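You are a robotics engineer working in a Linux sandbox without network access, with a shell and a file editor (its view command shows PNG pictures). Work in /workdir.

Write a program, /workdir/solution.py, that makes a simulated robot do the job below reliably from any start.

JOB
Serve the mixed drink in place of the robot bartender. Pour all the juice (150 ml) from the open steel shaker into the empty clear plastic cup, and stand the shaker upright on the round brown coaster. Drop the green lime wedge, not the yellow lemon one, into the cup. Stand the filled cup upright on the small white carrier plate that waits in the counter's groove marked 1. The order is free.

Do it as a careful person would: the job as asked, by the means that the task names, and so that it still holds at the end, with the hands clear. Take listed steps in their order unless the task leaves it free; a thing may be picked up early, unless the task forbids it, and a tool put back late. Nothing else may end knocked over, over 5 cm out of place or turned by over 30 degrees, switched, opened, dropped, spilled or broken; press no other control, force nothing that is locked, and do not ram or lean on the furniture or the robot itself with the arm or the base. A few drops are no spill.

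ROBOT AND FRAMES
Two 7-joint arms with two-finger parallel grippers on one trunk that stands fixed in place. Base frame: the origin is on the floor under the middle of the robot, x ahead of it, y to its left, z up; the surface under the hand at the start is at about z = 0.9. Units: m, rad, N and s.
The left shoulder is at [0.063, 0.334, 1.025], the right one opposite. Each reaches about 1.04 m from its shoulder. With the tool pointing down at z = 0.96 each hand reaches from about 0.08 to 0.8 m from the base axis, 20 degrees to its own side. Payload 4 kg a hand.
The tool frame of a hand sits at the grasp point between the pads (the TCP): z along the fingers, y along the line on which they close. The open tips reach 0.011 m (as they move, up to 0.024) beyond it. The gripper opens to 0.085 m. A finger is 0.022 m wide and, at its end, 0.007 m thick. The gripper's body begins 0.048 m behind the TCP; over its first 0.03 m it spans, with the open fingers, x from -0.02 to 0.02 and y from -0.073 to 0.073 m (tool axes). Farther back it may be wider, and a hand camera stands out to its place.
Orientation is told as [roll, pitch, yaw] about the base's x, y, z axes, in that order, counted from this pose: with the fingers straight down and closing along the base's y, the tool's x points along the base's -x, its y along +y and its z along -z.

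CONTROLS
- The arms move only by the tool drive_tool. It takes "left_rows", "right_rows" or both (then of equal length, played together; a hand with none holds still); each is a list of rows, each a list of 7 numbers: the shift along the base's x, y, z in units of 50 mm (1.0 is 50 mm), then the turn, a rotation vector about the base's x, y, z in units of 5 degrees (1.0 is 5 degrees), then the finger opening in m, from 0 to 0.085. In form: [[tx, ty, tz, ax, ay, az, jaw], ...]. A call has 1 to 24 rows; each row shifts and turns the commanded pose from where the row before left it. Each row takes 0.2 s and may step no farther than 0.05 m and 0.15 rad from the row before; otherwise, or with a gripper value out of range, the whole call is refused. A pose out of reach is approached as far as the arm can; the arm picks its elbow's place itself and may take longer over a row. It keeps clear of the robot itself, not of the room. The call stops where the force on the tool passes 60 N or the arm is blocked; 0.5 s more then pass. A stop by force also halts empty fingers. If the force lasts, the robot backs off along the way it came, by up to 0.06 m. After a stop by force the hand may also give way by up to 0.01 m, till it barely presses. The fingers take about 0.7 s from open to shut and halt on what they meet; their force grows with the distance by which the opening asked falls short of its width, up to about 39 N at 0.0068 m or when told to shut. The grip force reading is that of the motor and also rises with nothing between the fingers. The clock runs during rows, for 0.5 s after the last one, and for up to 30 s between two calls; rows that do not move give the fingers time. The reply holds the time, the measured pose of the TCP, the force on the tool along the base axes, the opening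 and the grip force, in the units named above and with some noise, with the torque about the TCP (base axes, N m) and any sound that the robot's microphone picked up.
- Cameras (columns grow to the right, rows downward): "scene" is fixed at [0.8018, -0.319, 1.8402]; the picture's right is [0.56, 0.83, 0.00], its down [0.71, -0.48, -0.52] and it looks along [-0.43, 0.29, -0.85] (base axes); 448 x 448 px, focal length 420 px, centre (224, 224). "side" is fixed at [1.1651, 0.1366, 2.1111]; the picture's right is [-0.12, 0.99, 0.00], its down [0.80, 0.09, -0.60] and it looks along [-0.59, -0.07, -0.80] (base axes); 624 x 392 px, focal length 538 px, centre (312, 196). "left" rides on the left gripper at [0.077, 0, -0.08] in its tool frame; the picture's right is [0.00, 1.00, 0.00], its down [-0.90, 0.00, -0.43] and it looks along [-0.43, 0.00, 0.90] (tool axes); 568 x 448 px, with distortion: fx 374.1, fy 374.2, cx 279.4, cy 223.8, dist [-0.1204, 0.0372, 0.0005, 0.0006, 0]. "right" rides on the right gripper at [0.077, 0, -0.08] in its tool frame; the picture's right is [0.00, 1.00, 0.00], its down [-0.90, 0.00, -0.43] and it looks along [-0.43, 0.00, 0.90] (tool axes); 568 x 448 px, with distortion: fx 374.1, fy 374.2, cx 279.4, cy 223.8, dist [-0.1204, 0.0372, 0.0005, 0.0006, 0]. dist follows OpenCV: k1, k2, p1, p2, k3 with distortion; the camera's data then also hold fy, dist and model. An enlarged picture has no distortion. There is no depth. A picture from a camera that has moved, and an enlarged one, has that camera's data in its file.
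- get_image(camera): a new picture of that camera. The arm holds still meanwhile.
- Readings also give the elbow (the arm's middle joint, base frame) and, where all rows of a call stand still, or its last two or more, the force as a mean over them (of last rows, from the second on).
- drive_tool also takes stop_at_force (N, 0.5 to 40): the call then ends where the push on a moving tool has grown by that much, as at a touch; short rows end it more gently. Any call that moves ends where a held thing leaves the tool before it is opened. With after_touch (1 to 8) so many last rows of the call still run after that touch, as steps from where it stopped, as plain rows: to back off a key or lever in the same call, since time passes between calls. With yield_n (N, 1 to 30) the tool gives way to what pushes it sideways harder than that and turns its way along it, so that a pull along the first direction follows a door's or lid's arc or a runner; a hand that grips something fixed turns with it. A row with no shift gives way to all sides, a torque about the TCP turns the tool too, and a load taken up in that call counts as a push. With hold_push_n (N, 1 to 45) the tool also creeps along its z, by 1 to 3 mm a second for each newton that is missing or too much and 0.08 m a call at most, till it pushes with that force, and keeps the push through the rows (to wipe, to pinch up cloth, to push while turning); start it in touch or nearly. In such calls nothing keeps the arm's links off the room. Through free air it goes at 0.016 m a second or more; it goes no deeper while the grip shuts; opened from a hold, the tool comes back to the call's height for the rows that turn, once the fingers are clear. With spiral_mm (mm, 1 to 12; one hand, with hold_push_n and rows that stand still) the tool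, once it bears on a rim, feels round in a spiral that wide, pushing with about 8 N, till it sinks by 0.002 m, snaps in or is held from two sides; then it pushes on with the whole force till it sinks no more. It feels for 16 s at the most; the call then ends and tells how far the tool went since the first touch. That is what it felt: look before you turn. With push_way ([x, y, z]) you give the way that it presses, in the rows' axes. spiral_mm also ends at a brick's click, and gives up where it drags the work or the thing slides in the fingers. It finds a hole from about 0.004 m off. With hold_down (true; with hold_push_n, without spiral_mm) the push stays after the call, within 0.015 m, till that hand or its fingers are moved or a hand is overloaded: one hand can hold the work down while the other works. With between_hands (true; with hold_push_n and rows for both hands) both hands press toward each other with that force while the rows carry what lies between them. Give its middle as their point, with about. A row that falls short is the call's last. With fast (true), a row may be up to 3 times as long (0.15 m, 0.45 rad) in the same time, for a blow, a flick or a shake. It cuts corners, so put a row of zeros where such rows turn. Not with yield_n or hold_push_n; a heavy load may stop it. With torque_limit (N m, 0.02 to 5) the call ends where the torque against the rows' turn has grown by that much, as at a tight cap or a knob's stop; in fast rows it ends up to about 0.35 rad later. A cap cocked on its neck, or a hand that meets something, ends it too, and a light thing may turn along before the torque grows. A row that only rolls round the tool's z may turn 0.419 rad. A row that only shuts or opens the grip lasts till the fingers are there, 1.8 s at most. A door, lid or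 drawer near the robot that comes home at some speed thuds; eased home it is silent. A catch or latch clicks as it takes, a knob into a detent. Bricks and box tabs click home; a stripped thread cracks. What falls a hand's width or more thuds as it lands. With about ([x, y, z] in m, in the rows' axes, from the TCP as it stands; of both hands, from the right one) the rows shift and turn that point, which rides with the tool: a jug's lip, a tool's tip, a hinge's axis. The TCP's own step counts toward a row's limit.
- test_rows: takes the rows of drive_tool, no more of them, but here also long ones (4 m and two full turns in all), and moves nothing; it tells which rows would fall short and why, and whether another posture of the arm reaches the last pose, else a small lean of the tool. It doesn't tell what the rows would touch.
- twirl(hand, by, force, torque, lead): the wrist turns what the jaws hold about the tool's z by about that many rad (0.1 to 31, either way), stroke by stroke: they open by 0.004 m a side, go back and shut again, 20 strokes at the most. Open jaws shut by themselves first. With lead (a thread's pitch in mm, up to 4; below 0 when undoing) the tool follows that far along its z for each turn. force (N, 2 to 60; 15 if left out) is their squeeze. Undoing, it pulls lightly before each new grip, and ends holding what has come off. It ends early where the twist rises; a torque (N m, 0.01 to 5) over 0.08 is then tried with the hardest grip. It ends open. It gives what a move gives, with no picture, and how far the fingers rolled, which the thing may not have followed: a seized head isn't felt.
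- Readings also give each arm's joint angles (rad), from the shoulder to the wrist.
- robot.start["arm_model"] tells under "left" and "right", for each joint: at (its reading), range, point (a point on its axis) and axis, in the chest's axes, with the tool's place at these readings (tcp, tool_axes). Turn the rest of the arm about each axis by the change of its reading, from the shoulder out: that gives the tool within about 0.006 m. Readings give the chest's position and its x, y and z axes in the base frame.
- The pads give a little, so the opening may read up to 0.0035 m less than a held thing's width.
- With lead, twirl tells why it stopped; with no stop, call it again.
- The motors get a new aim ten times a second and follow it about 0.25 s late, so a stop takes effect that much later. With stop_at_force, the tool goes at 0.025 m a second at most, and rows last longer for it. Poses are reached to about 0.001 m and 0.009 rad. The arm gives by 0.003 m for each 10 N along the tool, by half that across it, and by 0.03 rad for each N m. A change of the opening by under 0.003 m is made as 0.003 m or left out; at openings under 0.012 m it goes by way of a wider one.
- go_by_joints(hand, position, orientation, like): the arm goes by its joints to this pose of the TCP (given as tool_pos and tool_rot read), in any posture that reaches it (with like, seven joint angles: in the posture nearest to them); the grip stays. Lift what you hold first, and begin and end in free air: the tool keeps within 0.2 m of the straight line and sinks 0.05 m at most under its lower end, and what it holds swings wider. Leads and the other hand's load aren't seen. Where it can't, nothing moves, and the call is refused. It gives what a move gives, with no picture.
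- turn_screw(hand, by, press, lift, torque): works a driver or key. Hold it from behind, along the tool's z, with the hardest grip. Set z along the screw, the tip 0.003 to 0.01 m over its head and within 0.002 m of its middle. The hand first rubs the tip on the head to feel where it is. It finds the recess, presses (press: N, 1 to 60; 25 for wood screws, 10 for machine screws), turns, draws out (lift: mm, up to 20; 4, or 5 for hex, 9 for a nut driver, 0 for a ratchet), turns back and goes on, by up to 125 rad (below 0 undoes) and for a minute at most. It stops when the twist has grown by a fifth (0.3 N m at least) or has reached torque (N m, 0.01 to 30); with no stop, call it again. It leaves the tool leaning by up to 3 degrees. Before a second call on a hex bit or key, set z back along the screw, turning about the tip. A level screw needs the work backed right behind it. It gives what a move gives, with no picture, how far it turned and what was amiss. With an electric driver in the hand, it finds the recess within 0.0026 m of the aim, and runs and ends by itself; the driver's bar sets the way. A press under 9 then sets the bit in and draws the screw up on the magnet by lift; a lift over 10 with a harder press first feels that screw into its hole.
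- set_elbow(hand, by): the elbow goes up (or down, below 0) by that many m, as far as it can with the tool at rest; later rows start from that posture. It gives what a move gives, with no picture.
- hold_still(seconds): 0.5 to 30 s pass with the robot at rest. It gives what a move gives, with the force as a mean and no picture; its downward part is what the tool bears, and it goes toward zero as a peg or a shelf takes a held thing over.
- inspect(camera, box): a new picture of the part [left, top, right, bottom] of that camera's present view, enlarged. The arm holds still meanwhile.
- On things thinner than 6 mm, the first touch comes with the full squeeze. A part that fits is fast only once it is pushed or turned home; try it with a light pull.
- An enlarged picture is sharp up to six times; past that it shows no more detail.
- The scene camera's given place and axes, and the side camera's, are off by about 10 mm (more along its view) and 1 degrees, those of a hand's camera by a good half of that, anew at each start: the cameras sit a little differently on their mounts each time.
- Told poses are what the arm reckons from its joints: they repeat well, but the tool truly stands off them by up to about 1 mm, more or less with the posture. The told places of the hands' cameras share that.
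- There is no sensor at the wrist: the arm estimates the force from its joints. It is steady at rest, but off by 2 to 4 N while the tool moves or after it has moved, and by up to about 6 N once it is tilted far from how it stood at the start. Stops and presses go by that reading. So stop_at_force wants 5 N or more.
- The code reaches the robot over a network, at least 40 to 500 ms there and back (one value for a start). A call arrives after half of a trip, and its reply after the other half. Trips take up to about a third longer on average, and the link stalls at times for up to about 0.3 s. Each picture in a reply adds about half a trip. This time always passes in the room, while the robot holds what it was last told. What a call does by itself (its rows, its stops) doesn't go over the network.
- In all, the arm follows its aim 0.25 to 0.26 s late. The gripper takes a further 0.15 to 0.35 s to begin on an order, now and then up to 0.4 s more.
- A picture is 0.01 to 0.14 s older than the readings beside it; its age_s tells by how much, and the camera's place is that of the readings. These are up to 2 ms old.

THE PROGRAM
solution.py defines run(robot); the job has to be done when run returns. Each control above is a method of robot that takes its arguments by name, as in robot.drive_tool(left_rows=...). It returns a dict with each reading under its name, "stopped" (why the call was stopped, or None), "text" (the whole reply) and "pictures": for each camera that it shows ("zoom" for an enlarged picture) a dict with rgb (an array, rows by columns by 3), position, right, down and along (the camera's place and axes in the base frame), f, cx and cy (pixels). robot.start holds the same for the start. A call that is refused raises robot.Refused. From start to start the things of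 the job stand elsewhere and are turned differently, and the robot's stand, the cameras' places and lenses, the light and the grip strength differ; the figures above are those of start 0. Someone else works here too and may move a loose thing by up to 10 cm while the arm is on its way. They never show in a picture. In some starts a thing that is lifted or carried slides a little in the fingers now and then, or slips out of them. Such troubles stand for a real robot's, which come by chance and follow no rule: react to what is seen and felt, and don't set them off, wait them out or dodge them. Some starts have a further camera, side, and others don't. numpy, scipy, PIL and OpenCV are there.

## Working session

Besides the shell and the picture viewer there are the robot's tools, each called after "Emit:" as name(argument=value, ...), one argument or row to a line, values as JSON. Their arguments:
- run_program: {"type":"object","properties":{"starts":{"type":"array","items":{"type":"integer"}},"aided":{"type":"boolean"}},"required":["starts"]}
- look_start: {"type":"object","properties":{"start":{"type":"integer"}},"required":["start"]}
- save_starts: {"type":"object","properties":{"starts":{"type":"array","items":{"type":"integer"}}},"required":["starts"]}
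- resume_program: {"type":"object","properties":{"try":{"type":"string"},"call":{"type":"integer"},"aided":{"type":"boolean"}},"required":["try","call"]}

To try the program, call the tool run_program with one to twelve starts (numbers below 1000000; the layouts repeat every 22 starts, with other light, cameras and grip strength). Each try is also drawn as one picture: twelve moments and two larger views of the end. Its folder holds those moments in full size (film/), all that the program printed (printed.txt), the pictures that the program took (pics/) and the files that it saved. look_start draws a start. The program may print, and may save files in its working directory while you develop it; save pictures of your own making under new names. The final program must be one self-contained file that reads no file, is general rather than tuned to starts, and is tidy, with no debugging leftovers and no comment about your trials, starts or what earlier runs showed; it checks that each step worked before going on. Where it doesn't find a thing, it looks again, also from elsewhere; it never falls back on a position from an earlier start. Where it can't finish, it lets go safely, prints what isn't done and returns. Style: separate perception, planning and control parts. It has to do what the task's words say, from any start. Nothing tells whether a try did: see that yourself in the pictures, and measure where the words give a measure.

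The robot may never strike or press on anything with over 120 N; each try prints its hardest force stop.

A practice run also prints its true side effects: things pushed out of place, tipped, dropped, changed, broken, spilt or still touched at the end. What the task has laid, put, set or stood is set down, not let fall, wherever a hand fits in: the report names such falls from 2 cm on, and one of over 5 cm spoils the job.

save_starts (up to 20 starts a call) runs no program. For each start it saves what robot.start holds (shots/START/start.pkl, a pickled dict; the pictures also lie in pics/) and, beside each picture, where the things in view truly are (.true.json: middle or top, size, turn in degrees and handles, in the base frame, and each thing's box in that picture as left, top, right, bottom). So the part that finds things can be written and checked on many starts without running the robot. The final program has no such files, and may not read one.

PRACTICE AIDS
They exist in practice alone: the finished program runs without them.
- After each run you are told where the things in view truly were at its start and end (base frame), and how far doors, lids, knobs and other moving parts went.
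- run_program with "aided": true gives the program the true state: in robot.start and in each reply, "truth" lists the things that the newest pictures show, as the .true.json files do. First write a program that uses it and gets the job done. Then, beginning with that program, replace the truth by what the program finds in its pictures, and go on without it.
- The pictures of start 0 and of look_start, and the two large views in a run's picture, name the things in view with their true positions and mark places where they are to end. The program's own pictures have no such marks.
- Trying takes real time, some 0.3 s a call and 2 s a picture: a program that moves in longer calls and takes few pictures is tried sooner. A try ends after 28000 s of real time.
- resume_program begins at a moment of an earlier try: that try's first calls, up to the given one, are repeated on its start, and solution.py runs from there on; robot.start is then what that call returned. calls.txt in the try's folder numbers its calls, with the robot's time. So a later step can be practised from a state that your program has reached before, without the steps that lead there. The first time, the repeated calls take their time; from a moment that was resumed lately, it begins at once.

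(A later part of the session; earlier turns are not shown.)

```bash
cd /workdir; mkdir -p dev; cat > dev/common.py <<'E'
import pickle, json, glob, numpy as np
def load(s):
    st=pickle.load(open(f'/workdir/shots/{s}/start.pkl','rb'))
    T={}
    for f in glob.glob(f'/workdir/shots/{s}/pics/*.true.json'):
        for t in json.load(open(f))['things']: T[t['name']]=t
    return st,T
E
cd dev; python3 -c "
from common import *
for s in range(40):
    st,T=load(s)
    print('==',s,list(st['pictures']),st['left_tool_pos'],st['right_tool_pos'],st['chest position'],st['chest axes'][0], st['pictures']['scene']['position'],st['pictures']['scene']['f'], st['pictures']['scene']['rgb'].shape, st['pictures']['left']['rgb'].shape,st['pictures']['left']['f'])
    if s<24:
      for k in sorted(T):
        t=dict(T[k]); t.pop('box',0);t.pop('name');t.pop('moves',0);t.pop('tilt',0)
        print('   ',k,' '.join(f'{a}={b}' for a,b in t.items()).replace(', ',','))
"
```

```text
== 0 ['scene', 'right', 'left', 'side'] [0.3322, 0.1767, 1.2022] [0.3591, -0.1121, 1.202] [0.0, -0.0, 1.0248] [1.0, -0.0002, 0.0] [ 0.8018 -0.319   1.8402] 419.7 (448, 448, 3) (448, 568, 3) 374.1
    clear plastic cup centre=[0.567,0.005,0.947] size=[0.092,0.092,0.093] yaw=-84.0 foot_top_z=[0.9,0.993]
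    coaster centre=[0.319,0.436,0.903] size=[0.1,0.1,0.006] yaw=161.0 foot_top_z=[0.9,0.906]
    first lane carrier centre=[0.479,-0.322,0.885] handles=[[0.515,-0.327,0.902]] axis=[-0.99,0.13,0.0] now=0.9 shut_open=[0.0,0.9]
    first lane plate top=[0.461,-0.32,0.886] size=[0.072,0.072] yaw=-90.0
    left steel shaker centre=[0.256,0.112,0.982] size=[0.105,0.117,0.164] yaw=107.0 foot_top_z=[0.9,1.064]
    left steel shaker clip centre=[0.304,0.176,1.039] handles=[[0.314,0.19,1.043]] axis=[-0.82,0.57,0.0] pivot=[0.292,0.159,1.025] now=50.0 shut_open=[0.0,50.0]
    left steel shaker lid centre=[0.202,0.096,1.115] handles=[[0.196,0.094,1.177]] axis=[0.3,-0.95,0.0] pivot=[0.207,0.097,1.058] now=95.0 shut_open=[0.0,105.0]
    lemon wedge centre=[0.6,0.272,0.912] size=[0.064,0.027,0.023] yaw=-90.0 foot_top_z=[0.9,0.923]
    lime wedge centre=[0.667,0.157,0.91] size=[0.056,0.024,0.021] yaw=-105.0 foot_top_z=[0.9,0.921]
== 1 ['scene', 'right', 'left', 'side'] [0.3413, 0.1576, 1.2347] [0.3523, -0.1318, 1.2019] [0.0001, 0.0001, 1.0249] [1.0, -0.0002, 0.0] [0.7452 0.8603 1.9818] 615.4 (448, 448, 3) (448, 568, 3) 374.1
    clear plastic cup centre=[0.383,-0.033,0.947] size=[0.092,0.092,0.093] yaw=101.0 foot_top_z=[0.9,0.993]
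    coaster centre=[0.406,0.376,0.903] size=[0.1,0.1,0.006] yaw=174.0 foot_top_z=[0.9,0.906]
    first lane carrier centre=[0.479,-0.272,0.885] handles=[[0.515,-0.277,0.902]] axis=[-0.99,0.13,0.0] now=0.9 shut_open=[0.0,0.9]
    first lane plate top=[0.461,-0.27,0.886] size=[0.072,0.072] yaw=-90.0
    left steel shaker centre=[0.483,0.134,0.982] size=[0.105,0.117,0.164] yaw=-142.0 foot_top_z=[0.9,1.064]
    left steel shaker clip centre=[0.407,0.158,1.039] handles=[[0.39,0.162,1.043]] axis=[-0.25,-0.97,0.0] pivot=[0.427,0.152,1.025] now=50.0 shut_open=[0.0,50.0]
    left steel shaker lid centre=[0.518,0.09,1.115] handles=[[0.522,0.085,1.177]] axis=[0.79,0.61,0.0] pivot=[0.515,0.094,1.058] now=95.0 shut_open=[0.0,105.0]
    lime wedge centre=[0.609,-0.047,0.91] size=[0.056,0.024,0.021] yaw=176.0 foot_top_z=[0.9,0.921]
== 2 ['scene', 'right', 'left', 'side'] [0.335, 0.1715, 1.2021] [0.3419, -0.1563, 1.202] [0.0002, -0.0001, 1.0248] [1.0, -0.0002, 0.0] [0.7682 0.6931 1.6452] 422.9 (448, 448, 3) (448, 568, 3) 374.1
    clear plastic cup centre=[0.45,-0.125,0.947] size=[0.092,0.092,0.093] yaw=-90.0 foot_top_z=[0.9,0.993]
    coaster centre=[0.603,0.388,0.903] size=[0.1,0.1,0.006] yaw=-10.0 foot_top_z=[0.9,0.906]
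    first lane carrier centre=[0.529,-0.272,0.885] handles=[[0.565,-0.277,0.902]] axis=[-0.99,0.13,0.0] now=0.9 shut_open=[0.0,0.9]
    first lane plate top=[0.511,-0.27,0.886] size=[0.072,0.072] yaw=-90.0
    left steel shaker centre=[0.373,0.29,0.982] size=[0.105,0.117,0.164] yaw=-154.0 foot_top_z=[0.9,1.064]
    left steel shaker clip centre=[0.303,0.328,1.039] handles=[[0.287,0.336,1.043]] axis=[-0.44,-0.9,0.0] pivot=[0.321,0.319,1.025] now=50.0 shut_open=[0.0,50.0]
    left steel shaker lid centre=[0.397,0.239,1.115] handles=[[0.4,0.233,1.177]] axis=[0.9,0.44,0.0] pivot=[0.395,0.244,1.058] now=95.0 shut_open=[0.0,105.0]
    lemon wedge centre=[0.65,0.075,0.912] size=[0.064,0.027,0.023] yaw=-90.0 foot_top_z=[0.9,0.923]
    lime wedge centre=[0.405,-0.029,0.91] size=[0.056,0.024,0.021] yaw=-78.0 foot_top_z=[0.9,0.921]
== 3 ['scene', 'right', 'left', 'side'] [0.3096, 0.2133, 1.268] [0.3716, -0.058, 1.2022] [0.0, 0.0, 1.0249] [1.0, -0.0002, 0.0] [0.9592 0.6757 1.7271] 426.8 (448, 448, 3) (448, 568, 3) 374.1
    clear plastic cup centre=[0.535,0.046,0.947] size=[0.092,0.092,0.093] yaw=104.0 foot_top_z=[0.9,0.993]
    coaster centre=[0.699,0.512,0.903] size=[0.1,0.1,0.006] yaw=35.0 foot_top_z=[0.9,0.906]
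    first lane carrier centre=[0.529,-0.272,0.885] handles=[[0.565,-0.277,0.902]] axis=[-0.99,0.13,0.0] now=0.9 shut_open=[0.0,0.9]
    first lane plate top=[0.511,-0.27,0.886] size=[0.072,0.072] yaw=-90.0
    left steel shaker centre=[0.537,0.393,0.982] size=[0.105,0.117,0.164] yaw=160.0 foot_top_z=[0.9,1.064]
    left steel shaker clip centre=[0.516,0.469,1.039] handles=[[0.511,0.486,1.043]] axis=[-0.95,-0.31,0.0] pivot=[0.522,0.45,1.025] now=50.0 shut_open=[0.0,50.0]
    left steel shaker lid centre=[0.517,0.34,1.115] handles=[[0.515,0.334,1.177]] axis=[0.94,-0.35,0.0] pivot=[0.519,0.344,1.058] now=95.0 shut_open=[0.0,105.0]
    lime wedge centre=[0.375,0.165,0.91] size=[0.056,0.024,0.021] yaw=-69.0 foot_top_z=[0.9,0.921]
== 4 ['scene', 'right', 'left', 'side'] [0.3469, 0.1458, 1.2393] [0.3583, -0.1143, 1.2022] [-0.0002, 0.0, 1.0248] [1.0, -0.0002, 0.0] [ 1.0536 -0.1024  1.7303] 421.8 (448, 448, 3) (448, 568, 3) 374.1
    clear plastic cup centre=[0.415,-0.077,0.947] size=[0.092,0.092,0.093] yaw=-157.0 foot_top_z=[0.9,0.993]
    coaster centre=[0.592,0.389,0.903] size=[0.1,0.1,0.006] yaw=-161.0 foot_top_z=[0.9,0.906]
    first lane carrier centre=[0.429,-0.322,0.885] handles=[[0.465,-0.327,0.902]] axis=[-0.99,0.13,0.0] now=0.9 shut_open=[0.0,0.9]
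    first lane plate top=[0.411,-0.319,0.886] size=[0.072,0.072] yaw=-90.0
    left steel shaker centre=[0.496,0.07,0.982] size=[0.105,0.117,0.164] yaw=158.0 foot_top_z=[0.9,1.064]
    left steel shaker clip centre=[0.478,0.147,1.039] handles=[[0.473,0.164,1.043]] axis=[-0.96,-0.27,0.0] pivot=[0.483,0.127,1.025] now=50.0 shut_open=[0.0,50.0]
    left steel shaker lid centre=[0.474,0.018,1.115] handles=[[0.472,0.012,1.177]] axis=[0.92,-0.38,0.0] pivot=[0.476,0.022,1.058] now=95.0 shut_open=[0.0,105.0]
    lime wedge centre=[0.62,0.14,0.91] size=[0.056,0.024,0.021] yaw=120.0 foot_top_z=[0.9,0.921]
== 5 ['scene', 'right', 'left', 'side'] [0.3563, 0.1205, 1.238] [0.336, -0.1687, 1.202] [-0.0001, 0.0, 1.0248] [1.0, -0.0002, 0.0] [ 0.7295 -0.4173  1.7814] 457.0 (448, 448, 3) (448, 568, 3) 374.1
    clear plastic cup centre=[0.4,-0.155,0.947] size=[0.092,0.092,0.093] yaw=-90.0 foot_top_z=[0.9,0.993]
    coaster centre=[0.602,0.392,0.903] size=[0.1,0.1,0.006] yaw=-2.0 foot_top_z=[0.9,0.906]
    first lane carrier centre=[0.479,-0.272,0.885] handles=[[0.515,-0.277,0.902]] axis=[-0.99,0.13,0.0] now=0.9 shut_open=[0.0,0.9]
    first lane plate top=[0.461,-0.27,0.886] size=[0.072,0.072] yaw=-90.0
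    left steel shaker centre=[0.423,0.107,0.982] size=[0.105,0.117,0.164] yaw=-95.0 foot_top_z=[0.9,1.064]
    left steel shaker clip centre=[0.354,0.067,1.039] handles=[[0.339,0.058,1.043]] axis=[0.54,-0.84,0.0] pivot=[0.371,0.078,1.025] now=50.0 shut_open=[0.0,50.0]
    left steel shaker lid centre=[0.479,0.102,1.115] handles=[[0.485,0.102,1.177]] axis=[0.09,1.0,0.0] pivot=[0.474,0.103,1.058] now=95.0 shut_open=[0.0,105.0]
    lemon wedge centre=[0.6,0.045,0.912] size=[0.064,0.027,0.023] yaw=-90.0 foot_top_z=[0.9,0.923]
    lime wedge centre=[0.441,0.002,0.91] size=[0.056,0.024,0.021] yaw=120.0 foot_top_z=[0.9,0.921]
== 6 ['scene', 'right', 'left', 'side'] [0.3692, 0.0709, 1.2017] [0.3206, -0.1963, 1.2017] [-0.0001, 0.0002, 1.0246] [1.0, -0.0002, 0.0] [ 0.6386 -0.5115  1.8226] 516.0 (448, 448, 3) (448, 568, 3) 374.1
    clear plastic cup centre=[0.407,-0.157,0.947] size=[0.092,0.092,0.093] yaw=171.0 foot_top_z=[0.9,0.993]
    coaster centre=[0.585,0.218,0.903] size=[0.1,0.1,0.006] yaw=140.0 foot_top_z=[0.9,0.906]
    first lane carrier centre=[0.529,-0.372,0.885] handles=[[0.565,-0.377,0.902]] axis=[-0.99,0.13,0.0] now=0.9 shut_open=[0.0,0.9]
    first lane plate top=[0.511,-0.37,0.886] size=[0.072,0.072] yaw=-90.0
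    left steel shaker centre=[0.495,-0.014,0.982] size=[0.105,0.117,0.164] yaw=-17.0 foot_top_z=[0.9,1.064]
    left steel shaker clip centre=[0.52,-0.089,1.039] handles=[[0.526,-0.106,1.043]] axis=[0.93,0.36,0.0] pivot=[0.513,-0.07,1.025] now=50.0 shut_open=[0.0,50.0]
    left steel shaker lid centre=[0.511,0.04,1.115] handles=[[0.513,0.046,1.177]] axis=[-0.96,0.29,0.0] pivot=[0.51,0.035,1.058] now=95.0 shut_open=[0.0,105.0]
    lime wedge centre=[0.668,-0.041,0.91] size=[0.056,0.024,0.021] yaw=180.0 foot_top_z=[0.9,0.921]
== 7 ['scene', 'right', 'left', 'side'] [0.334, 0.1749, 1.2022] [0.3512, -0.1359, 1.2024] [-0.0002, -0.0, 1.025] [1.0, -0.0002, 0.0] [ 0.9785 -0.389   1.6325] 429.5 (448, 448, 3) (448, 568, 3) 374.1
    clear plastic cup centre=[0.295,-0.066,0.947] size=[0.092,0.092,0.093] yaw=11.0 foot_top_z=[0.9,0.993]
    coaster centre=[0.459,0.439,0.903] size=[0.1,0.1,0.006] yaw=104.0 foot_top_z=[0.9,0.906]
    first lane carrier centre=[0.479,-0.322,0.885] handles=[[0.515,-0.327,0.902]] axis=[-0.99,0.13,0.0] now=0.9 shut_open=[0.0,0.9]
    first lane plate top=[0.461,-0.32,0.886] size=[0.072,0.072] yaw=-90.0
    left steel shaker centre=[0.355,0.227,0.982] size=[0.105,0.117,0.164] yaw=-63.0 foot_top_z=[0.9,1.064]
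    left steel shaker clip centre=[0.318,0.157,1.039] handles=[[0.311,0.141,1.043]] axis=[0.91,-0.42,0.0] pivot=[0.327,0.176,1.025] now=50.0 shut_open=[0.0,50.0]
    left steel shaker lid centre=[0.405,0.253,1.115] handles=[[0.411,0.256,1.177]] axis=[-0.45,0.89,0.0] pivot=[0.401,0.251,1.058] now=95.0 shut_open=[0.0,105.0]
    lemon wedge centre=[0.6,0.138,0.912] size=[0.064,0.027,0.023] yaw=-90.0 foot_top_z=[0.9,0.923]
    lime wedge centre=[0.6,0.05,0.91] size=[0.056,0.024,0.021] yaw=-57.0 foot_top_z=[0.9,0.921]
== 8 ['scene', 'right', 'left', 'side'] [0.3608, 0.1077, 1.202] [0.2992, -0.2279, 1.2551] [0.0, -0.0, 1.0248] [1.0, -0.0002, 0.0] [ 0.6401 -0.6695  2.0863] 615.4 (448, 448, 3) (448, 568, 3) 374.1
    clear plastic cup centre=[0.241,-0.11,0.947] size=[0.092,0.092,0.093] yaw=-12.0 foot_top_z=[0.9,0.993]
    coaster centre=[0.449,0.215,0.903] size=[0.1,0.1,0.006] yaw=12.0 foot_top_z=[0.9,0.906]
    first lane carrier centre=[0.429,-0.322,0.885] handles=[[0.465,-0.327,0.902]] axis=[-0.99,0.13,0.0] now=0.9 shut_open=[0.0,0.9]
    first lane plate top=[0.411,-0.319,0.886] size=[0.072,0.072] yaw=-90.0
    left steel shaker centre=[0.218,0.055,0.982] size=[0.105,0.117,0.164] yaw=-73.0 foot_top_z=[0.9,1.064]
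    left steel shaker clip centre=[0.17,-0.009,1.039] handles=[[0.161,-0.023,1.043]] axis=[0.82,-0.57,0.0] pivot=[0.182,0.008,1.025] now=50.0 shut_open=[0.0,50.0]
    left steel shaker lid centre=[0.272,0.071,1.115] handles=[[0.278,0.074,1.177]] axis=[-0.3,0.95,0.0] pivot=[0.267,0.07,1.058] now=95.0 shut_open=[0.0,105.0]
    lemon wedge centre=[0.409,0.1,0.912] size=[0.064,0.027,0.023] yaw=-90.0 foot_top_z=[0.9,0.923]
    lime wedge centre=[0.347,-0.027,0.91] size=[0.056,0.024,0.021] yaw=-153.0 foot_top_z=[0.9,0.921]
== 9 ['scene', 'right', 'left', 'side'] [0.3707, 0.2723, 1.2019] [0.3718, -0.0528, 1.2015] [0.0, -0.0, 1.0249] [1.0, -0.0002, 0.0] [0.5886 0.832  1.6992] 468.5 (448, 448, 3) (448, 568, 3) 374.1
    clear plastic cup centre=[0.373,-0.012,0.947] size=[0.092,0.092,0.093] yaw=45.0 foot_top_z=[0.9,0.993]
    coaster centre=[0.29,0.495,0.903] size=[0.1,0.1,0.006] yaw=-138.0 foot_top_z=[0.9,0.906]
    first lane carrier centre=[0.479,-0.272,0.885] handles=[[0.515,-0.277,0.902]] axis=[-0.99,0.13,0.0] now=0.9 shut_open=[0.0,0.9]
    first lane plate top=[0.461,-0.27,0.886] size=[0.072,0.072] yaw=-90.0
    left steel shaker centre=[0.354,0.26,0.982] size=[0.105,0.117,0.164] yaw=-14.0 foot_top_z=[0.9,1.064]
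    left steel shaker clip centre=[0.384,0.187,1.039] handles=[[0.391,0.171,1.043]] axis=[0.91,0.41,0.0] pivot=[0.376,0.205,1.025] now=50.0 shut_open=[0.0,50.0]
    left steel shaker lid centre=[0.368,0.315,1.115] handles=[[0.369,0.321,1.177]] axis=[-0.97,0.24,0.0] pivot=[0.366,0.31,1.058] now=95.0 shut_open=[0.0,105.0]
    lemon wedge centre=[0.6,0.28,0.912] size=[0.064,0.027,0.023] yaw=-90.0 foot_top_z=[0.9,0.923]
    lime wedge centre=[0.605,0.036,0.91] size=[0.056,0.024,0.021] yaw=104.0 foot_top_z=[0.9,0.921]
== 10 ['scene', 'right', 'left', 'side'] [0.34, 0.1606, 1.202] [0.3482, -0.1424, 1.2023] [0.0001, -0.0, 1.0249] [1.0, -0.0002, 0.0] [0.6814 1.0128 2.3154] 615.4 (448, 448, 3) (448, 568, 3) 374.1
    clear plastic cup centre=[0.378,-0.062,0.947] size=[0.092,0.092,0.093] yaw=163.0 foot_top_z=[0.9,0.993]
    coaster centre=[0.447,0.247,0.903] size=[0.1,0.1,0.006] yaw=-175.0 foot_top_z=[0.9,0.906]
    first lane carrier centre=[0.479,-0.322,0.885] handles=[[0.515,-0.327,0.902]] axis=[-0.99,0.13,0.0] now=0.9 shut_open=[0.0,0.9]
    first lane plate top=[0.461,-0.32,0.886] size=[0.072,0.072] yaw=-90.0
    left steel shaker centre=[0.281,0.104,0.982] size=[0.105,0.117,0.164] yaw=-83.0 foot_top_z=[0.9,1.064]
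    left steel shaker clip centre=[0.222,0.05,1.039] handles=[[0.21,0.037,1.043]] axis=[0.71,-0.71,0.0] pivot=[0.237,0.064,1.025] now=50.0 shut_open=[0.0,50.0]
    left steel shaker lid centre=[0.337,0.11,1.115] handles=[[0.343,0.111,1.177]] axis=[-0.12,0.99,0.0] pivot=[0.332,0.11,1.058] now=95.0 shut_open=[0.0,105.0]
    lemon wedge centre=[0.506,0.1,0.912] size=[0.064,0.027,0.023] yaw=-90.0 foot_top_z=[0.9,0.923]
    lime wedge centre=[0.502,-0.007,0.91] size=[0.056,0.024,0.021] yaw=43.0 foot_top_z=[0.9,0.921]
== 11 ['scene', 'right', 'left', 'side'] [0.3348, 0.1727, 1.2022] [0.3573, -0.118, 1.2022] [0.0001, -0.0001, 1.0248] [1.0, -0.0002, 0.0] [0.7447 0.5604 1.8781] 435.1 (448, 448, 3) (448, 568, 3) 374.1
    clear plastic cup centre=[0.486,-0.025,0.947] size=[0.092,0.092,0.093] yaw=-126.0 foot_top_z=[0.9,0.993]
    coaster centre=[0.559,0.5,0.903] size=[0.1,0.1,0.006] yaw=95.0 foot_top_z=[0.9,0.906]
    first lane carrier centre=[0.529,-0.322,0.885] handles=[[0.565,-0.327,0.902]] axis=[-0.99,0.13,0.0] now=0.9 shut_open=[0.0,0.9]
    first lane plate top=[0.511,-0.32,0.886] size=[0.072,0.072] yaw=-90.0
    left steel shaker centre=[0.4,0.354,0.982] size=[0.105,0.117,0.164] yaw=104.0 foot_top_z=[0.9,1.064]
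    left steel shaker clip centre=[0.452,0.414,1.039] handles=[[0.462,0.428,1.043]] axis=[-0.79,0.62,0.0] pivot=[0.439,0.398,1.025] now=50.0 shut_open=[0.0,50.0]
    left steel shaker lid centre=[0.345,0.34,1.115] handles=[[0.339,0.339,1.177]] axis=[0.24,-0.97,0.0] pivot=[0.35,0.341,1.058] now=95.0 shut_open=[0.0,105.0]
    lemon wedge centre=[0.65,0.221,0.912] size=[0.064,0.027,0.023] yaw=-90.0 foot_top_z=[0.9,0.923]
    lime wedge centre=[0.636,0.115,0.91] size=[0.056,0.024,0.021] yaw=91.0 foot_top_z=[0.9,0.921]
== 12 ['scene', 'right', 'left', 'side'] [0.3532, 0.1304, 1.2299] [0.3355, -0.1701, 1.2021] [-0.0002, 0.0, 1.0248] [1.0, 0.0, 0.0] [0.4208 0.7651 1.6495] 437.4 (448, 448, 3) (448, 568, 3) 374.1
    clear plastic cup centre=[0.244,-0.075,0.947] size=[0.092,0.092,0.093] yaw=13.0 foot_top_z=[0.9,0.993]
    coaster centre=[0.444,0.35,0.903] size=[0.1,0.1,0.006] yaw=-39.0 foot_top_z=[0.9,0.906]
    first lane carrier centre=[0.429,-0.322,0.885] handles=[[0.465,-0.327,0.902]] axis=[-0.99,0.13,0.0] now=0.9 shut_open=[0.0,0.9]
    first lane plate top=[0.411,-0.319,0.886] size=[0.072,0.072] yaw=-90.0
    left steel shaker centre=[0.331,0.142,0.982] size=[0.105,0.117,0.164] yaw=-147.0 foot_top_z=[0.9,1.064]
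< truncated lines 123-137 >
... -0.0001, 1.0249] [1.0, -0.0002, 0.0] [0.7227 0.549  1.8659] 406.3 (448, 448, 3) (448, 568, 3) 374.1
    clear plastic cup centre=[0.381,-0.102,0.947] size=[0.092,0.092,0.093] yaw=171.0 foot_top_z=[0.9,0.993]
    coaster centre=[0.684,0.421,0.903] size=[0.1,0.1,0.006] yaw=24.0 foot_top_z=[0.9,0.906]
    first lane carrier centre=[0.529,-0.322,0.885] handles=[[0.565,-0.327,0.902]] axis=[-0.99,0.13,0.0] now=0.9 shut_open=[0.0,0.9]
    first lane plate top=[0.511,-0.32,0.886] size=[0.072,0.072] yaw=-90.0
    left steel shaker centre=[0.469,0.09,0.982] size=[0.105,0.117,0.164] yaw=-124.0 foot_top_z=[0.9,1.064]
    left steel shaker clip centre=[0.389,0.087,1.039] handles=[[0.372,0.086,1.043]] axis=[0.08,-1.0,0.0] pivot=[0.41,0.089,1.025] now=50.0 shut_open=[0.0,50.0]
    left steel shaker lid centre=[0.516,0.059,1.115] handles=[[0.521,0.055,1.177]] axis=[0.55,0.83,0.0] pivot=[0.512,0.061,1.058] now=95.0 shut_open=[0.0,105.0]
    lime wedge centre=[0.525,-0.044,0.91] size=[0.056,0.024,0.021] yaw=143.0 foot_top_z=[0.9,0.921]
== 15 ['scene', 'right', 'left', 'side'] [0.3318, 0.1775, 1.2021] [0.3418, -0.1571, 1.202] [-0.0002, 0.0001, 1.0248] [1.0, -0.0002, 0.0] [ 1.051  -0.075   1.6959] 444.7 (448, 448, 3) (448, 568, 3) 374.1
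    clear plastic cup centre=[0.619,0.089,0.947] size=[0.092,0.092,0.093] yaw=-109.0 foot_top_z=[0.9,0.993]
    coaster centre=[0.635,0.282,0.903] size=[0.1,0.1,0.006] yaw=-138.0 foot_top_z=[0.9,0.906]
    first lane carrier centre=[0.529,-0.322,0.885] handles=[[0.565,-0.327,0.902]] axis=[-0.99,0.13,0.0] now=0.9 shut_open=[0.0,0.9]
    first lane plate top=[0.511,-0.32,0.886] size=[0.072,0.072] yaw=-90.0
    left steel shaker centre=[0.317,0.07,0.982] size=[0.105,0.117,0.164] yaw=-101.0 foot_top_z=[0.9,1.064]
    left steel shaker clip centre=[0.244,0.037,1.039] handles=[[0.228,0.029,1.043]] axis=[0.45,-0.89,0.0] pivot=[0.262,0.046,1.025] now=50.0 shut_open=[0.0,50.0]
    left steel shaker lid centre=[0.372,0.059,1.115] handles=[[0.378,0.058,1.177]] axis=[0.19,0.98,0.0] pivot=[0.367,0.06,1.058] now=95.0 shut_open=[0.0,105.0]
    lime wedge centre=[0.593,-0.095,0.91] size=[0.056,0.024,0.021] yaw=90.0 foot_top_z=[0.9,0.921]
== 16 ['scene', 'right', 'left', 'side'] [0.3337, 0.1734, 1.2021] [0.3319, -0.177, 1.202] [0.0001, 0.0003, 1.025] [1.0, -0.0002, 0.0] [ 0.5192 -0.7498  1.5193] 465.7 (448, 448, 3) (448, 568, 3) 374.1
    clear plastic cup centre=[0.354,-0.101,0.947] size=[0.092,0.092,0.093] yaw=-13.0 foot_top_z=[0.9,0.993]
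    coaster centre=[0.524,0.267,0.903] size=[0.1,0.1,0.006] yaw=-117.0 foot_top_z=[0.9,0.906]
    first lane carrier centre=[0.429,-0.322,0.885] handles=[[0.465,-0.327,0.902]] axis=[-0.99,0.13,0.0] now=0.9 shut_open=[0.0,0.9]
    first lane plate top=[0.411,-0.319,0.886] size=[0.072,0.072] yaw=-90.0
    left steel shaker centre=[0.322,0.162,0.982] size=[0.105,0.117,0.164] yaw=45.0 foot_top_z=[0.9,1.064]
    left steel shaker clip centre=[0.401,0.149,1.039] handles=[[0.418,0.146,1.043]] axis=[0.12,0.99,0.0] pivot=[0.38,0.151,1.025] now=50.0 shut_open=[0.0,50.0]
    left steel shaker lid centre=[0.282,0.202,1.115] handles=[[0.278,0.206,1.177]] axis=[-0.71,-0.71,0.0] pivot=[0.286,0.198,1.058] now=95.0 shut_open=[0.0,105.0]
    lime wedge centre=[0.6,0.137,0.91] size=[0.056,0.024,0.021] yaw=129.0 foot_top_z=[0.9,0.921]
== 17 ['scene', 'right', 'left', 'side'] [0.3551, 0.1248, 1.235] [0.3275, -0.1853, 1.2328] [-0.0, 0.0002, 1.0248] [1.0, -0.0002, 0.0] [ 0.8412 -0.1142  1.849 ] 452.4 (448, 448, 3) (448, 568, 3) 374.1
    clear plastic cup centre=[0.251,-0.081,0.947] size=[0.092,0.092,0.093] yaw=10.0 foot_top_z=[0.9,0.993]
    coaster centre=[0.603,0.308,0.903] size=[0.1,0.1,0.006] yaw=79.0 foot_top_z=[0.9,0.906]
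    first lane carrier centre=[0.429,-0.322,0.885] handles=[[0.465,-0.327,0.902]] axis=[-0.99,0.13,0.0] now=0.9 shut_open=[0.0,0.9]
    first lane plate top=[0.411,-0.319,0.886] size=[0.072,0.072] yaw=-90.0
    left steel shaker centre=[0.247,0.158,0.982] size=[0.105,0.117,0.164] yaw=12.0 foot_top_z=[0.9,1.064]
    left steel shaker clip centre=[0.306,0.105,1.039] handles=[[0.319,0.094,1.043]] axis=[0.64,0.77,0.0] pivot=[0.29,0.118,1.025] now=50.0 shut_open=[0.0,50.0]
    left steel shaker lid centre=[0.235,0.214,1.115] handles=[[0.234,0.22,1.177]] axis=[-0.98,-0.21,0.0] pivot=[0.236,0.209,1.058] now=95.0 shut_open=[0.0,105.0]
    lemon wedge centre=[0.497,0.1,0.912] size=[0.064,0.027,0.023] yaw=-90.0 foot_top_z=[0.9,0.923]
    lime wedge centre=[0.621,0.006,0.91] size=[0.056,0.024,0.021] yaw=-154.0 foot_top_z=[0.9,0.921]
== 18 ['scene', 'right', 'left', 'side'] [0.3349, 0.1709, 1.2416] [0.3492, -0.1397, 1.202] [-0.0001, -0.0001, 1.0249] [1.0, -0.0002, 0.0] [ 0.762  -0.3806  1.8821] 489.0 (448, 448, 3) (448, 568, 3) 374.1
    clear plastic cup centre=[0.577,-0.094,0.947] size=[0.092,0.092,0.093] yaw=-105.0 foot_top_z=[0.9,0.993]
    coaster centre=[0.283,0.445,0.903] size=[0.1,0.1,0.006] yaw=142.0 foot_top_z=[0.9,0.906]
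    first lane carrier centre=[0.479,-0.322,0.885] handles=[[0.515,-0.327,0.902]] axis=[-0.99,0.13,0.0] now=0.9 shut_open=[0.0,0.9]
    first lane plate top=[0.461,-0.32,0.886] size=[0.072,0.072] yaw=-90.0
    left steel shaker centre=[0.48,0.234,0.982] size=[0.105,0.117,0.164] yaw=-71.0 foot_top_z=[0.9,1.064]
    left steel shaker clip centre=[0.434,0.169,1.039] handles=[[0.425,0.154,1.043]] axis=[0.84,-0.54,0.0] pivot=[0.446,0.186,1.025] now=50.0 shut_open=[0.0,50.0]
    left steel shaker lid centre=[0.534,0.252,1.115] handles=[[0.54,0.254,1.177]] axis=[-0.33,0.94,0.0] pivot=[0.529,0.251,1.058] now=95.0 shut_open=[0.0,105.0]
    lemon wedge centre=[0.6,0.22,0.912] size=[0.064,0.027,0.023] yaw=-90.0 foot_top_z=[0.9,0.923]
    lime wedge centre=[0.498,0.062,0.91] size=[0.056,0.024,0.021] yaw=122.0 foot_top_z=[0.9,0.921]
== 19 ['scene', 'right', 'left', 'side'] [0.3374, 0.167, 1.2021] [0.3596, -0.1113, 1.2022] [-0.0, 0.0001, 1.0248] [1.0, -0.0002, 0.0] [0.9166 0.508  1.6948] 490.2 (448, 448, 3) (448, 568, 3) 374.1
    clear plastic cup centre=[0.476,0.173,0.947] size=[0.092,0.092,0.093] yaw=-120.0 foot_top_z=[0.9,0.993]
    coaster centre=[0.701,0.319,0.903] size=[0.1,0.1,0.006] yaw=-74.0 foot_top_z=[0.9,0.906]
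    first lane carrier centre=[0.529,-0.272,0.885] handles=[[0.565,-0.277,0.902]] axis=[-0.99,0.13,0.0] now=0.9 shut_open=[0.0,0.9]
    first lane plate top=[0.511,-0.27,0.886] size=[0.072,0.072] yaw=-90.0
    left steel shaker centre=[0.427,0.018,0.982] size=[0.105,0.117,0.164] yaw=163.0 foot_top_z=[0.9,1.064]
    left steel shaker clip centre=[0.402,0.093,1.039] handles=[[0.395,0.109,1.043]] axis=[-0.93,-0.37,0.0] pivot=[0.409,0.074,1.025] now=50.0 shut_open=[0.0,50.0]
    left steel shaker lid centre=[0.411,-0.036,1.115] handles=[[0.41,-0.043,1.177]] axis=[0.96,-0.28,0.0] pivot=[0.413,-0.032,1.058] now=95.0 shut_open=[0.0,105.0]
    lime wedge centre=[0.644,0.015,0.91] size=[0.056,0.024,0.021] yaw=-59.0 foot_top_z=[0.9,0.921]
== 20 ['scene', 'right', 'left', 'side'] [0.3224, 0.1934, 1.2021] [0.3691, -0.0722, 1.2023] [-0.0002, -0.0001, 1.0247] [1.0, 0.0, 0.0] [0.929  0.3315 1.8442] 453.9 (448, 448, 3) (448, 568, 3) 374.1
    clear plastic cup centre=[0.513,0.072,0.947] size=[0.092,0.092,0.093] yaw=105.0 foot_top_z=[0.9,0.993]
    coaster centre=[0.35,0.434,0.903] size=[0.1,0.1,0.006] yaw=-94.0 foot_top_z=[0.9,0.906]
    first lane carrier centre=[0.479,-0.322,0.885] handles=[[0.515,-0.327,0.902]] axis=[-0.99,0.13,0.0] now=0.9 shut_open=[0.0,0.9]
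    first lane plate top=[0.461,-0.319,0.886] size=[0.072,0.072] yaw=-90.0
    left steel shaker centre=[0.45,0.236,0.982] size=[0.105,0.117,0.164] yaw=99.0 foot_top_z=[0.9,1.064]
    left steel shaker clip centre=[0.507,0.292,1.039] handles=[[0.519,0.305,1.043]] axis=[-0.73,0.68,0.0] pivot=[0.493,0.277,1.025] now=50.0 shut_open=[0.0,50.0]
    left steel shaker lid centre=[0.395,0.227,1.115] handles=[[0.388,0.226,1.177]] axis=[0.16,-0.99,0.0] pivot=[0.4,0.228,1.058] now=95.0 shut_open=[0.0,105.0]
    lemon wedge centre=[0.6,0.256,0.912] size=[0.064,0.027,0.023] yaw=-90.0 foot_top_z=[0.9,0.923]
    lime wedge centre=[0.617,0.12,0.91] size=[0.056,0.024,0.021] yaw=-158.0 foot_top_z=[0.9,0.921]
== 21 ['scene', 'right', 'left', 'side'] [0.4565, 0.0538, 1.2022] [0.3246, -0.1903, 1.2021] [-0.0, 0.0001, 1.0247] [1.0, -0.0002, 0.0] [ 1.1498 -0.5695  1.9116] 586.9 (448, 448, 3) (448, 568, 3) 374.1
    clear plastic cup centre=[0.238,-0.144,0.947] size=[0.092,0.092,0.093] yaw=-102.0 foot_top_z=[0.9,0.993]
    coaster centre=[0.596,0.315,0.903] size=[0.1,0.1,0.006] yaw=-164.0 foot_top_z=[0.9,0.906]
    first lane carrier centre=[0.429,-0.372,0.885] handles=[[0.465,-0.377,0.902]] axis=[-0.99,0.13,0.0] now=0.9 shut_open=[0.0,0.9]
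    first lane plate top=[0.411,-0.369,0.886] size=[0.072,0.072] yaw=-90.0
    left steel shaker centre=[0.242,0.017,0.982] size=[0.105,0.117,0.164] yaw=-2.0 foot_top_z=[0.9,1.064]
    left steel shaker clip centre=[0.286,-0.05,1.039] handles=[[0.297,-0.064,1.043]] axis=[0.81,0.59,0.0] pivot=[0.274,-0.033,1.025] now=50.0 shut_open=[0.0,50.0]
    left steel shaker lid centre=[0.244,0.073,1.115] handles=[[0.244,0.079,1.177]] axis=[-1.0,0.03,0.0] pivot=[0.244,0.068,1.058] now=95.0 shut_open=[0.0,105.0]
    lemon wedge centre=[0.497,0.05,0.912] size=[0.064,0.027,0.023] yaw=-90.0 foot_top_z=[0.9,0.923]
    lime wedge centre=[0.389,0.03,0.91] size=[0.056,0.024,0.021] yaw=-112.0 foot_top_z=[0.9,0.921]
== 22 ['scene', 'right', 'left', 'side'] [0.3152, 0.2049, 1.2023] [0.3554, -0.1237, 1.202] [-0.0001, 0.0, 1.0248] [1.0, -0.0002, 0.0] [0.867  0.3599 1.8442] 437.7 (448, 448, 3) (448, 568, 3) 374.1
    clear plastic cup centre=[0.567,0.005,0.947] size=[0.092,0.092,0.093] yaw=-84.0 foot_top_z=[0.9,0.993]
    coaster centre=[0.319,0.436,0.903] size=[0.1,0.1,0.006] yaw=161.0 foot_top_z=[0.9,0.906]
    first lane carrier centre=[0.479,-0.322,0.885] handles=[[0.515,-0.327,0.902]] axis=[-0.99,0.13,0.0] now=0.9 shut_open=[0.0,0.9]
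    first lane plate top=[0.461,-0.32,0.886] size=[0.072,0.072] yaw=-90.0
    left steel shaker centre=[0.256,0.112,0.982] size=[0.105,0.117,0.164] yaw=107.0 foot_top_z=[0.9,1.064]
    left steel shaker clip centre=[0.304,0.176,1.039] handles=[[0.314,0.19,1.043]] axis=[-0.82,0.57,0.0] pivot=[0.292,0.159,1.025] now=50.0 shut_open=[0.0,50.0]
    left steel shaker lid centre=[0.202,0.096,1.115] handles=[[0.196,0.094,1.177]] axis=[0.3,-0.95,0.0] pivot=[0.207,0.097,1.058] now=95.0 shut_open=[0.0,105.0]
    lemon wedge centre=[0.6,0.272,0.912] size=[0.064,0.027,0.023] yaw=-90.0 foot_top_z=[0.9,0.923]
    lime wedge centre=[0.667,0.157,0.91] size=[0.056,0.024,0.021] yaw=-105.0 foot_top_z=[0.9,0.921]
== 23 ['scene', 'right', 'left', 'side'] [0.3547, 0.1229, 1.2017] [0.359, -0.1118, 1.2017] [-0.0001, -0.0002, 1.0249] [1.0, -0.0002, 0.0] [0.542  0.5545 1.8296] 465.6 (448, 448, 3) (448, 568, 3) 374.1
    clear plastic cup centre=[0.383,-0.033,0.947] size=[0.092,0.092,0.093] yaw=101.0 foot_top_z=[0.9,0.993]
    coaster centre=[0.406,0.376,0.903] size=[0.1,0.1,0.006] yaw=174.0 foot_top_z=[0.9,0.906]
    first lane carrier centre=[0.479,-0.272,0.885] handles=[[0.515,-0.277,0.902]] axis=[-0.99,0.13,0.0] now=0.9 shut_open=[0.0,0.9]
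    first lane plate top=[0.461,-0.27,0.886] size=[0.072,0.072] yaw=-90.0
    left steel shaker centre=[0.483,0.134,0.982] size=[0.105,0.117,0.164] yaw=-142.0 foot_top_z=[0.9,1.064]
    left steel shaker clip centre=[0.407,0.158,1.039] handles=[[0.39,0.162,1.043]] axis=[-0.25,-0.97,0.0] pivot=[0.427,0.152,1.025] now=50.0 shut_open=[0.0,50.0]
    left steel shaker lid centre=[0.518,0.09,1.115] handles=[[0.522,0.085,1.177]] axis=[0.79,0.61,0.0] pivot=[0.515,0.094,1.058] now=95.0 shut_open=[0.0,105.0]
    lime wedge centre=[0.609,-0.047,0.91] size=[0.056,0.024,0.021] yaw=176.0 foot_top_z=[0.9,0.921]
== 24 ['scene', 'right', 'left', 'side'] [0.353, 0.1295, 1.2329] [0.347, -0.1444, 1.2333] [0.0002, -0.0, 1.0248] [1.0, -0.0002, 0.0] [1.4651 0.2635 1.7276] 607.6 (448, 448, 3) (448, 568, 3) 374.1
== 25 ['scene', 'right', 'left', 'side'] [0.2997, 0.2274, 1.2669] [0.3742, -0.0399, 1.2526] [0.0, -0.0002, 1.0248] [1.0, -0.0002, 0.0] [0.493  1.1033 1.9959] 580.2 (448, 448, 3) (448, 568, 3) 374.1
== 26 ['scene', 'right', 'left', 'side'] [0.3475, 0.1439, 1.202] [0.3599, -0.1085, 1.2022] [-0.0001, -0.0002, 1.0249] [1.0, -0.0002, 0.0] [1.3161 0.3395 1.9301] 615.4 (448, 448, 3) (448, 568, 3) 374.1
== 27 ['scene', 'right', 'left', 'side'] [0.3444, 0.1513, 1.2018] [0.3182, -0.201, 1.2017] [0.0002, -0.0002, 1.0247] [1.0, -0.0002, 0.0] [ 0.9607 -0.1763  1.7595] 448.3 (448, 448, 3) (448, 568, 3) 374.1
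== 28 ['scene', 'right', 'left', 'side'] [0.3692, 0.0738, 1.2235] [0.3177, -0.2019, 1.2022] [0.0, -0.0, 1.0248] [1.0, -0.0002, 0.0] [ 1.139  -0.0477  1.6099] 462.9 (448, 448, 3) (448, 568, 3) 374.1
== 29 ['scene', 'right', 'left', 'side'] [0.3442, 0.1523, 1.2024] [0.3612, -0.1049, 1.2019] [-0.0, 0.0001, 1.0249] [1.0, -0.0002, 0.0] [0.7749 0.7142 1.6521] 450.2 (448, 448, 3) (448, 568, 3) 374.1
== 30 ['scene', 'right', 'left', 'side'] [0.3728, 0.0497, 1.2019] [0.3283, -0.1835, 1.2013] [-0.0, -0.0, 1.0248] [1.0, 0.0, 0.0] [ 0.78   -0.0735  1.8026] 501.5 (448, 448, 3) (448, 568, 3) 374.1
== 31 ['scene', 'right', 'left', 'side'] [0.3315, 0.1777, 1.2355] [0.3606, -0.1079, 1.2323] [0.0, -0.0001, 1.0248] [1.0, -0.0002, 0.0] [1.1057 0.4485 1.6062] 416.6 (448, 448, 3) (448, 568, 3) 374.1
== 32 ['scene', 'right', 'left', 'side'] [0.3574, 0.1181, 1.2019] [0.3445, -0.1512, 1.202] [0.0001, 0.0001, 1.0248] [1.0, -0.0002, 0.0] [ 0.6434 -0.6841  2.0999] 615.4 (448, 448, 3) (448, 568, 3) 374.1
== 33 ['scene', 'right', 'left', 'side'] [0.3112, 0.211, 1.2545] [0.3687, -0.0717, 1.2347] [-0.0001, -0.0001, 1.0247] [1.0, -0.0002, 0.0] [1.2072 0.4572 2.0785] 590.0 (448, 448, 3) (448, 568, 3) 374.1
== 34 ['scene', 'right', 'left', 'side'] [0.3591, 0.1128, 1.2366] [0.3364, -0.1677, 1.2019] [0.0, -0.0, 1.0248] [1.0, -0.0002, 0.0] [1.0196 0.2746 2.1061] 615.4 (448, 448, 3) (448, 568, 3) 374.1
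== 35 ['scene', 'right', 'left', 'side'] [0.343, 0.155, 1.202] [0.3373, -0.1667, 1.2405] [0.0001, -0.0001, 1.0248] [1.0, 0.0, 0.0] [ 1.3169 -0.0915  1.9235] 553.7 (448, 448, 3) (448, 568, 3) 374.1
== 36 ['scene', 'right', 'left', 'side'] [0.3597, 0.1082, 1.2019] [0.3355, -0.1699, 1.202] [0.0001, -0.0, 1.0247] [1.0, 0.0, 0.0] [0.995  0.3579 1.8109] 400.4 (448, 448, 3) (448, 568, 3) 374.1
== 37 ['scene', 'right', 'left', 'side'] [0.3481, 0.1425, 1.2016] [0.3621, -0.1002, 1.2021] [-0.0001, -0.0, 1.0247] [1.0, -0.0002, 0.0] [0.7364 0.4633 1.782 ] 495.5 (448, 448, 3) (448, 568, 3) 374.1
== 38 ['scene', 'right', 'left', 'side'] [0.3359, 0.1695, 1.2016] [0.3351, -0.1711, 1.202] [0.0, -0.0, 1.0247] [1.0, -0.0002, 0.0] [ 1.0378 -0.1646  1.6041] 466.6 (448, 448, 3) (448, 568, 3) 374.1
== 39 ['scene', 'right', 'left', 'side'] [0.3621, 0.1035, 1.202] [0.3332, -0.1745, 1.2022] [0.0001, 0.0, 1.0249] [1.0, 0.0, 0.0] [0.995  0.445  2.0814] 548.4 (448, 448, 3) (448, 568, 3) 374.1
```

```bash
cd /workdir/dev; cat > mont.py <<'E'
from common import *
import cv2,sys
def mont(ims,cols,w=None):
    H=max(i.shape[0] for i in ims);W=max(i.shape[1] for i in ims)
    rows=(len(ims)+cols-1)//cols
    M=np.zeros((rows*H,cols*W,3),np.uint8)
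    for k,i in enumerate(ims):
        if i.ndim==2: i=np.dstack([i]*3)
        M[k//cols*H:k//cols*H+i.shape[0],k%cols*W:k%cols*W+i.shape[1]]=i
    return M
def save(p,M): cv2.imwrite(p,np.ascontiguousarray(M[...,::-1]))
if __name__=='__main__':
    ims=[]
    for s in map(int,sys.argv[1:]):
        st,T=load(s)
        for c in ['scene','side','left','right']: ims.append(st['pictures'][c]['rgb'])
    save('/tmp/m.png',mont(ims,4))
E
python3 mont.py 1 2 3
```

```text
(no output)
```

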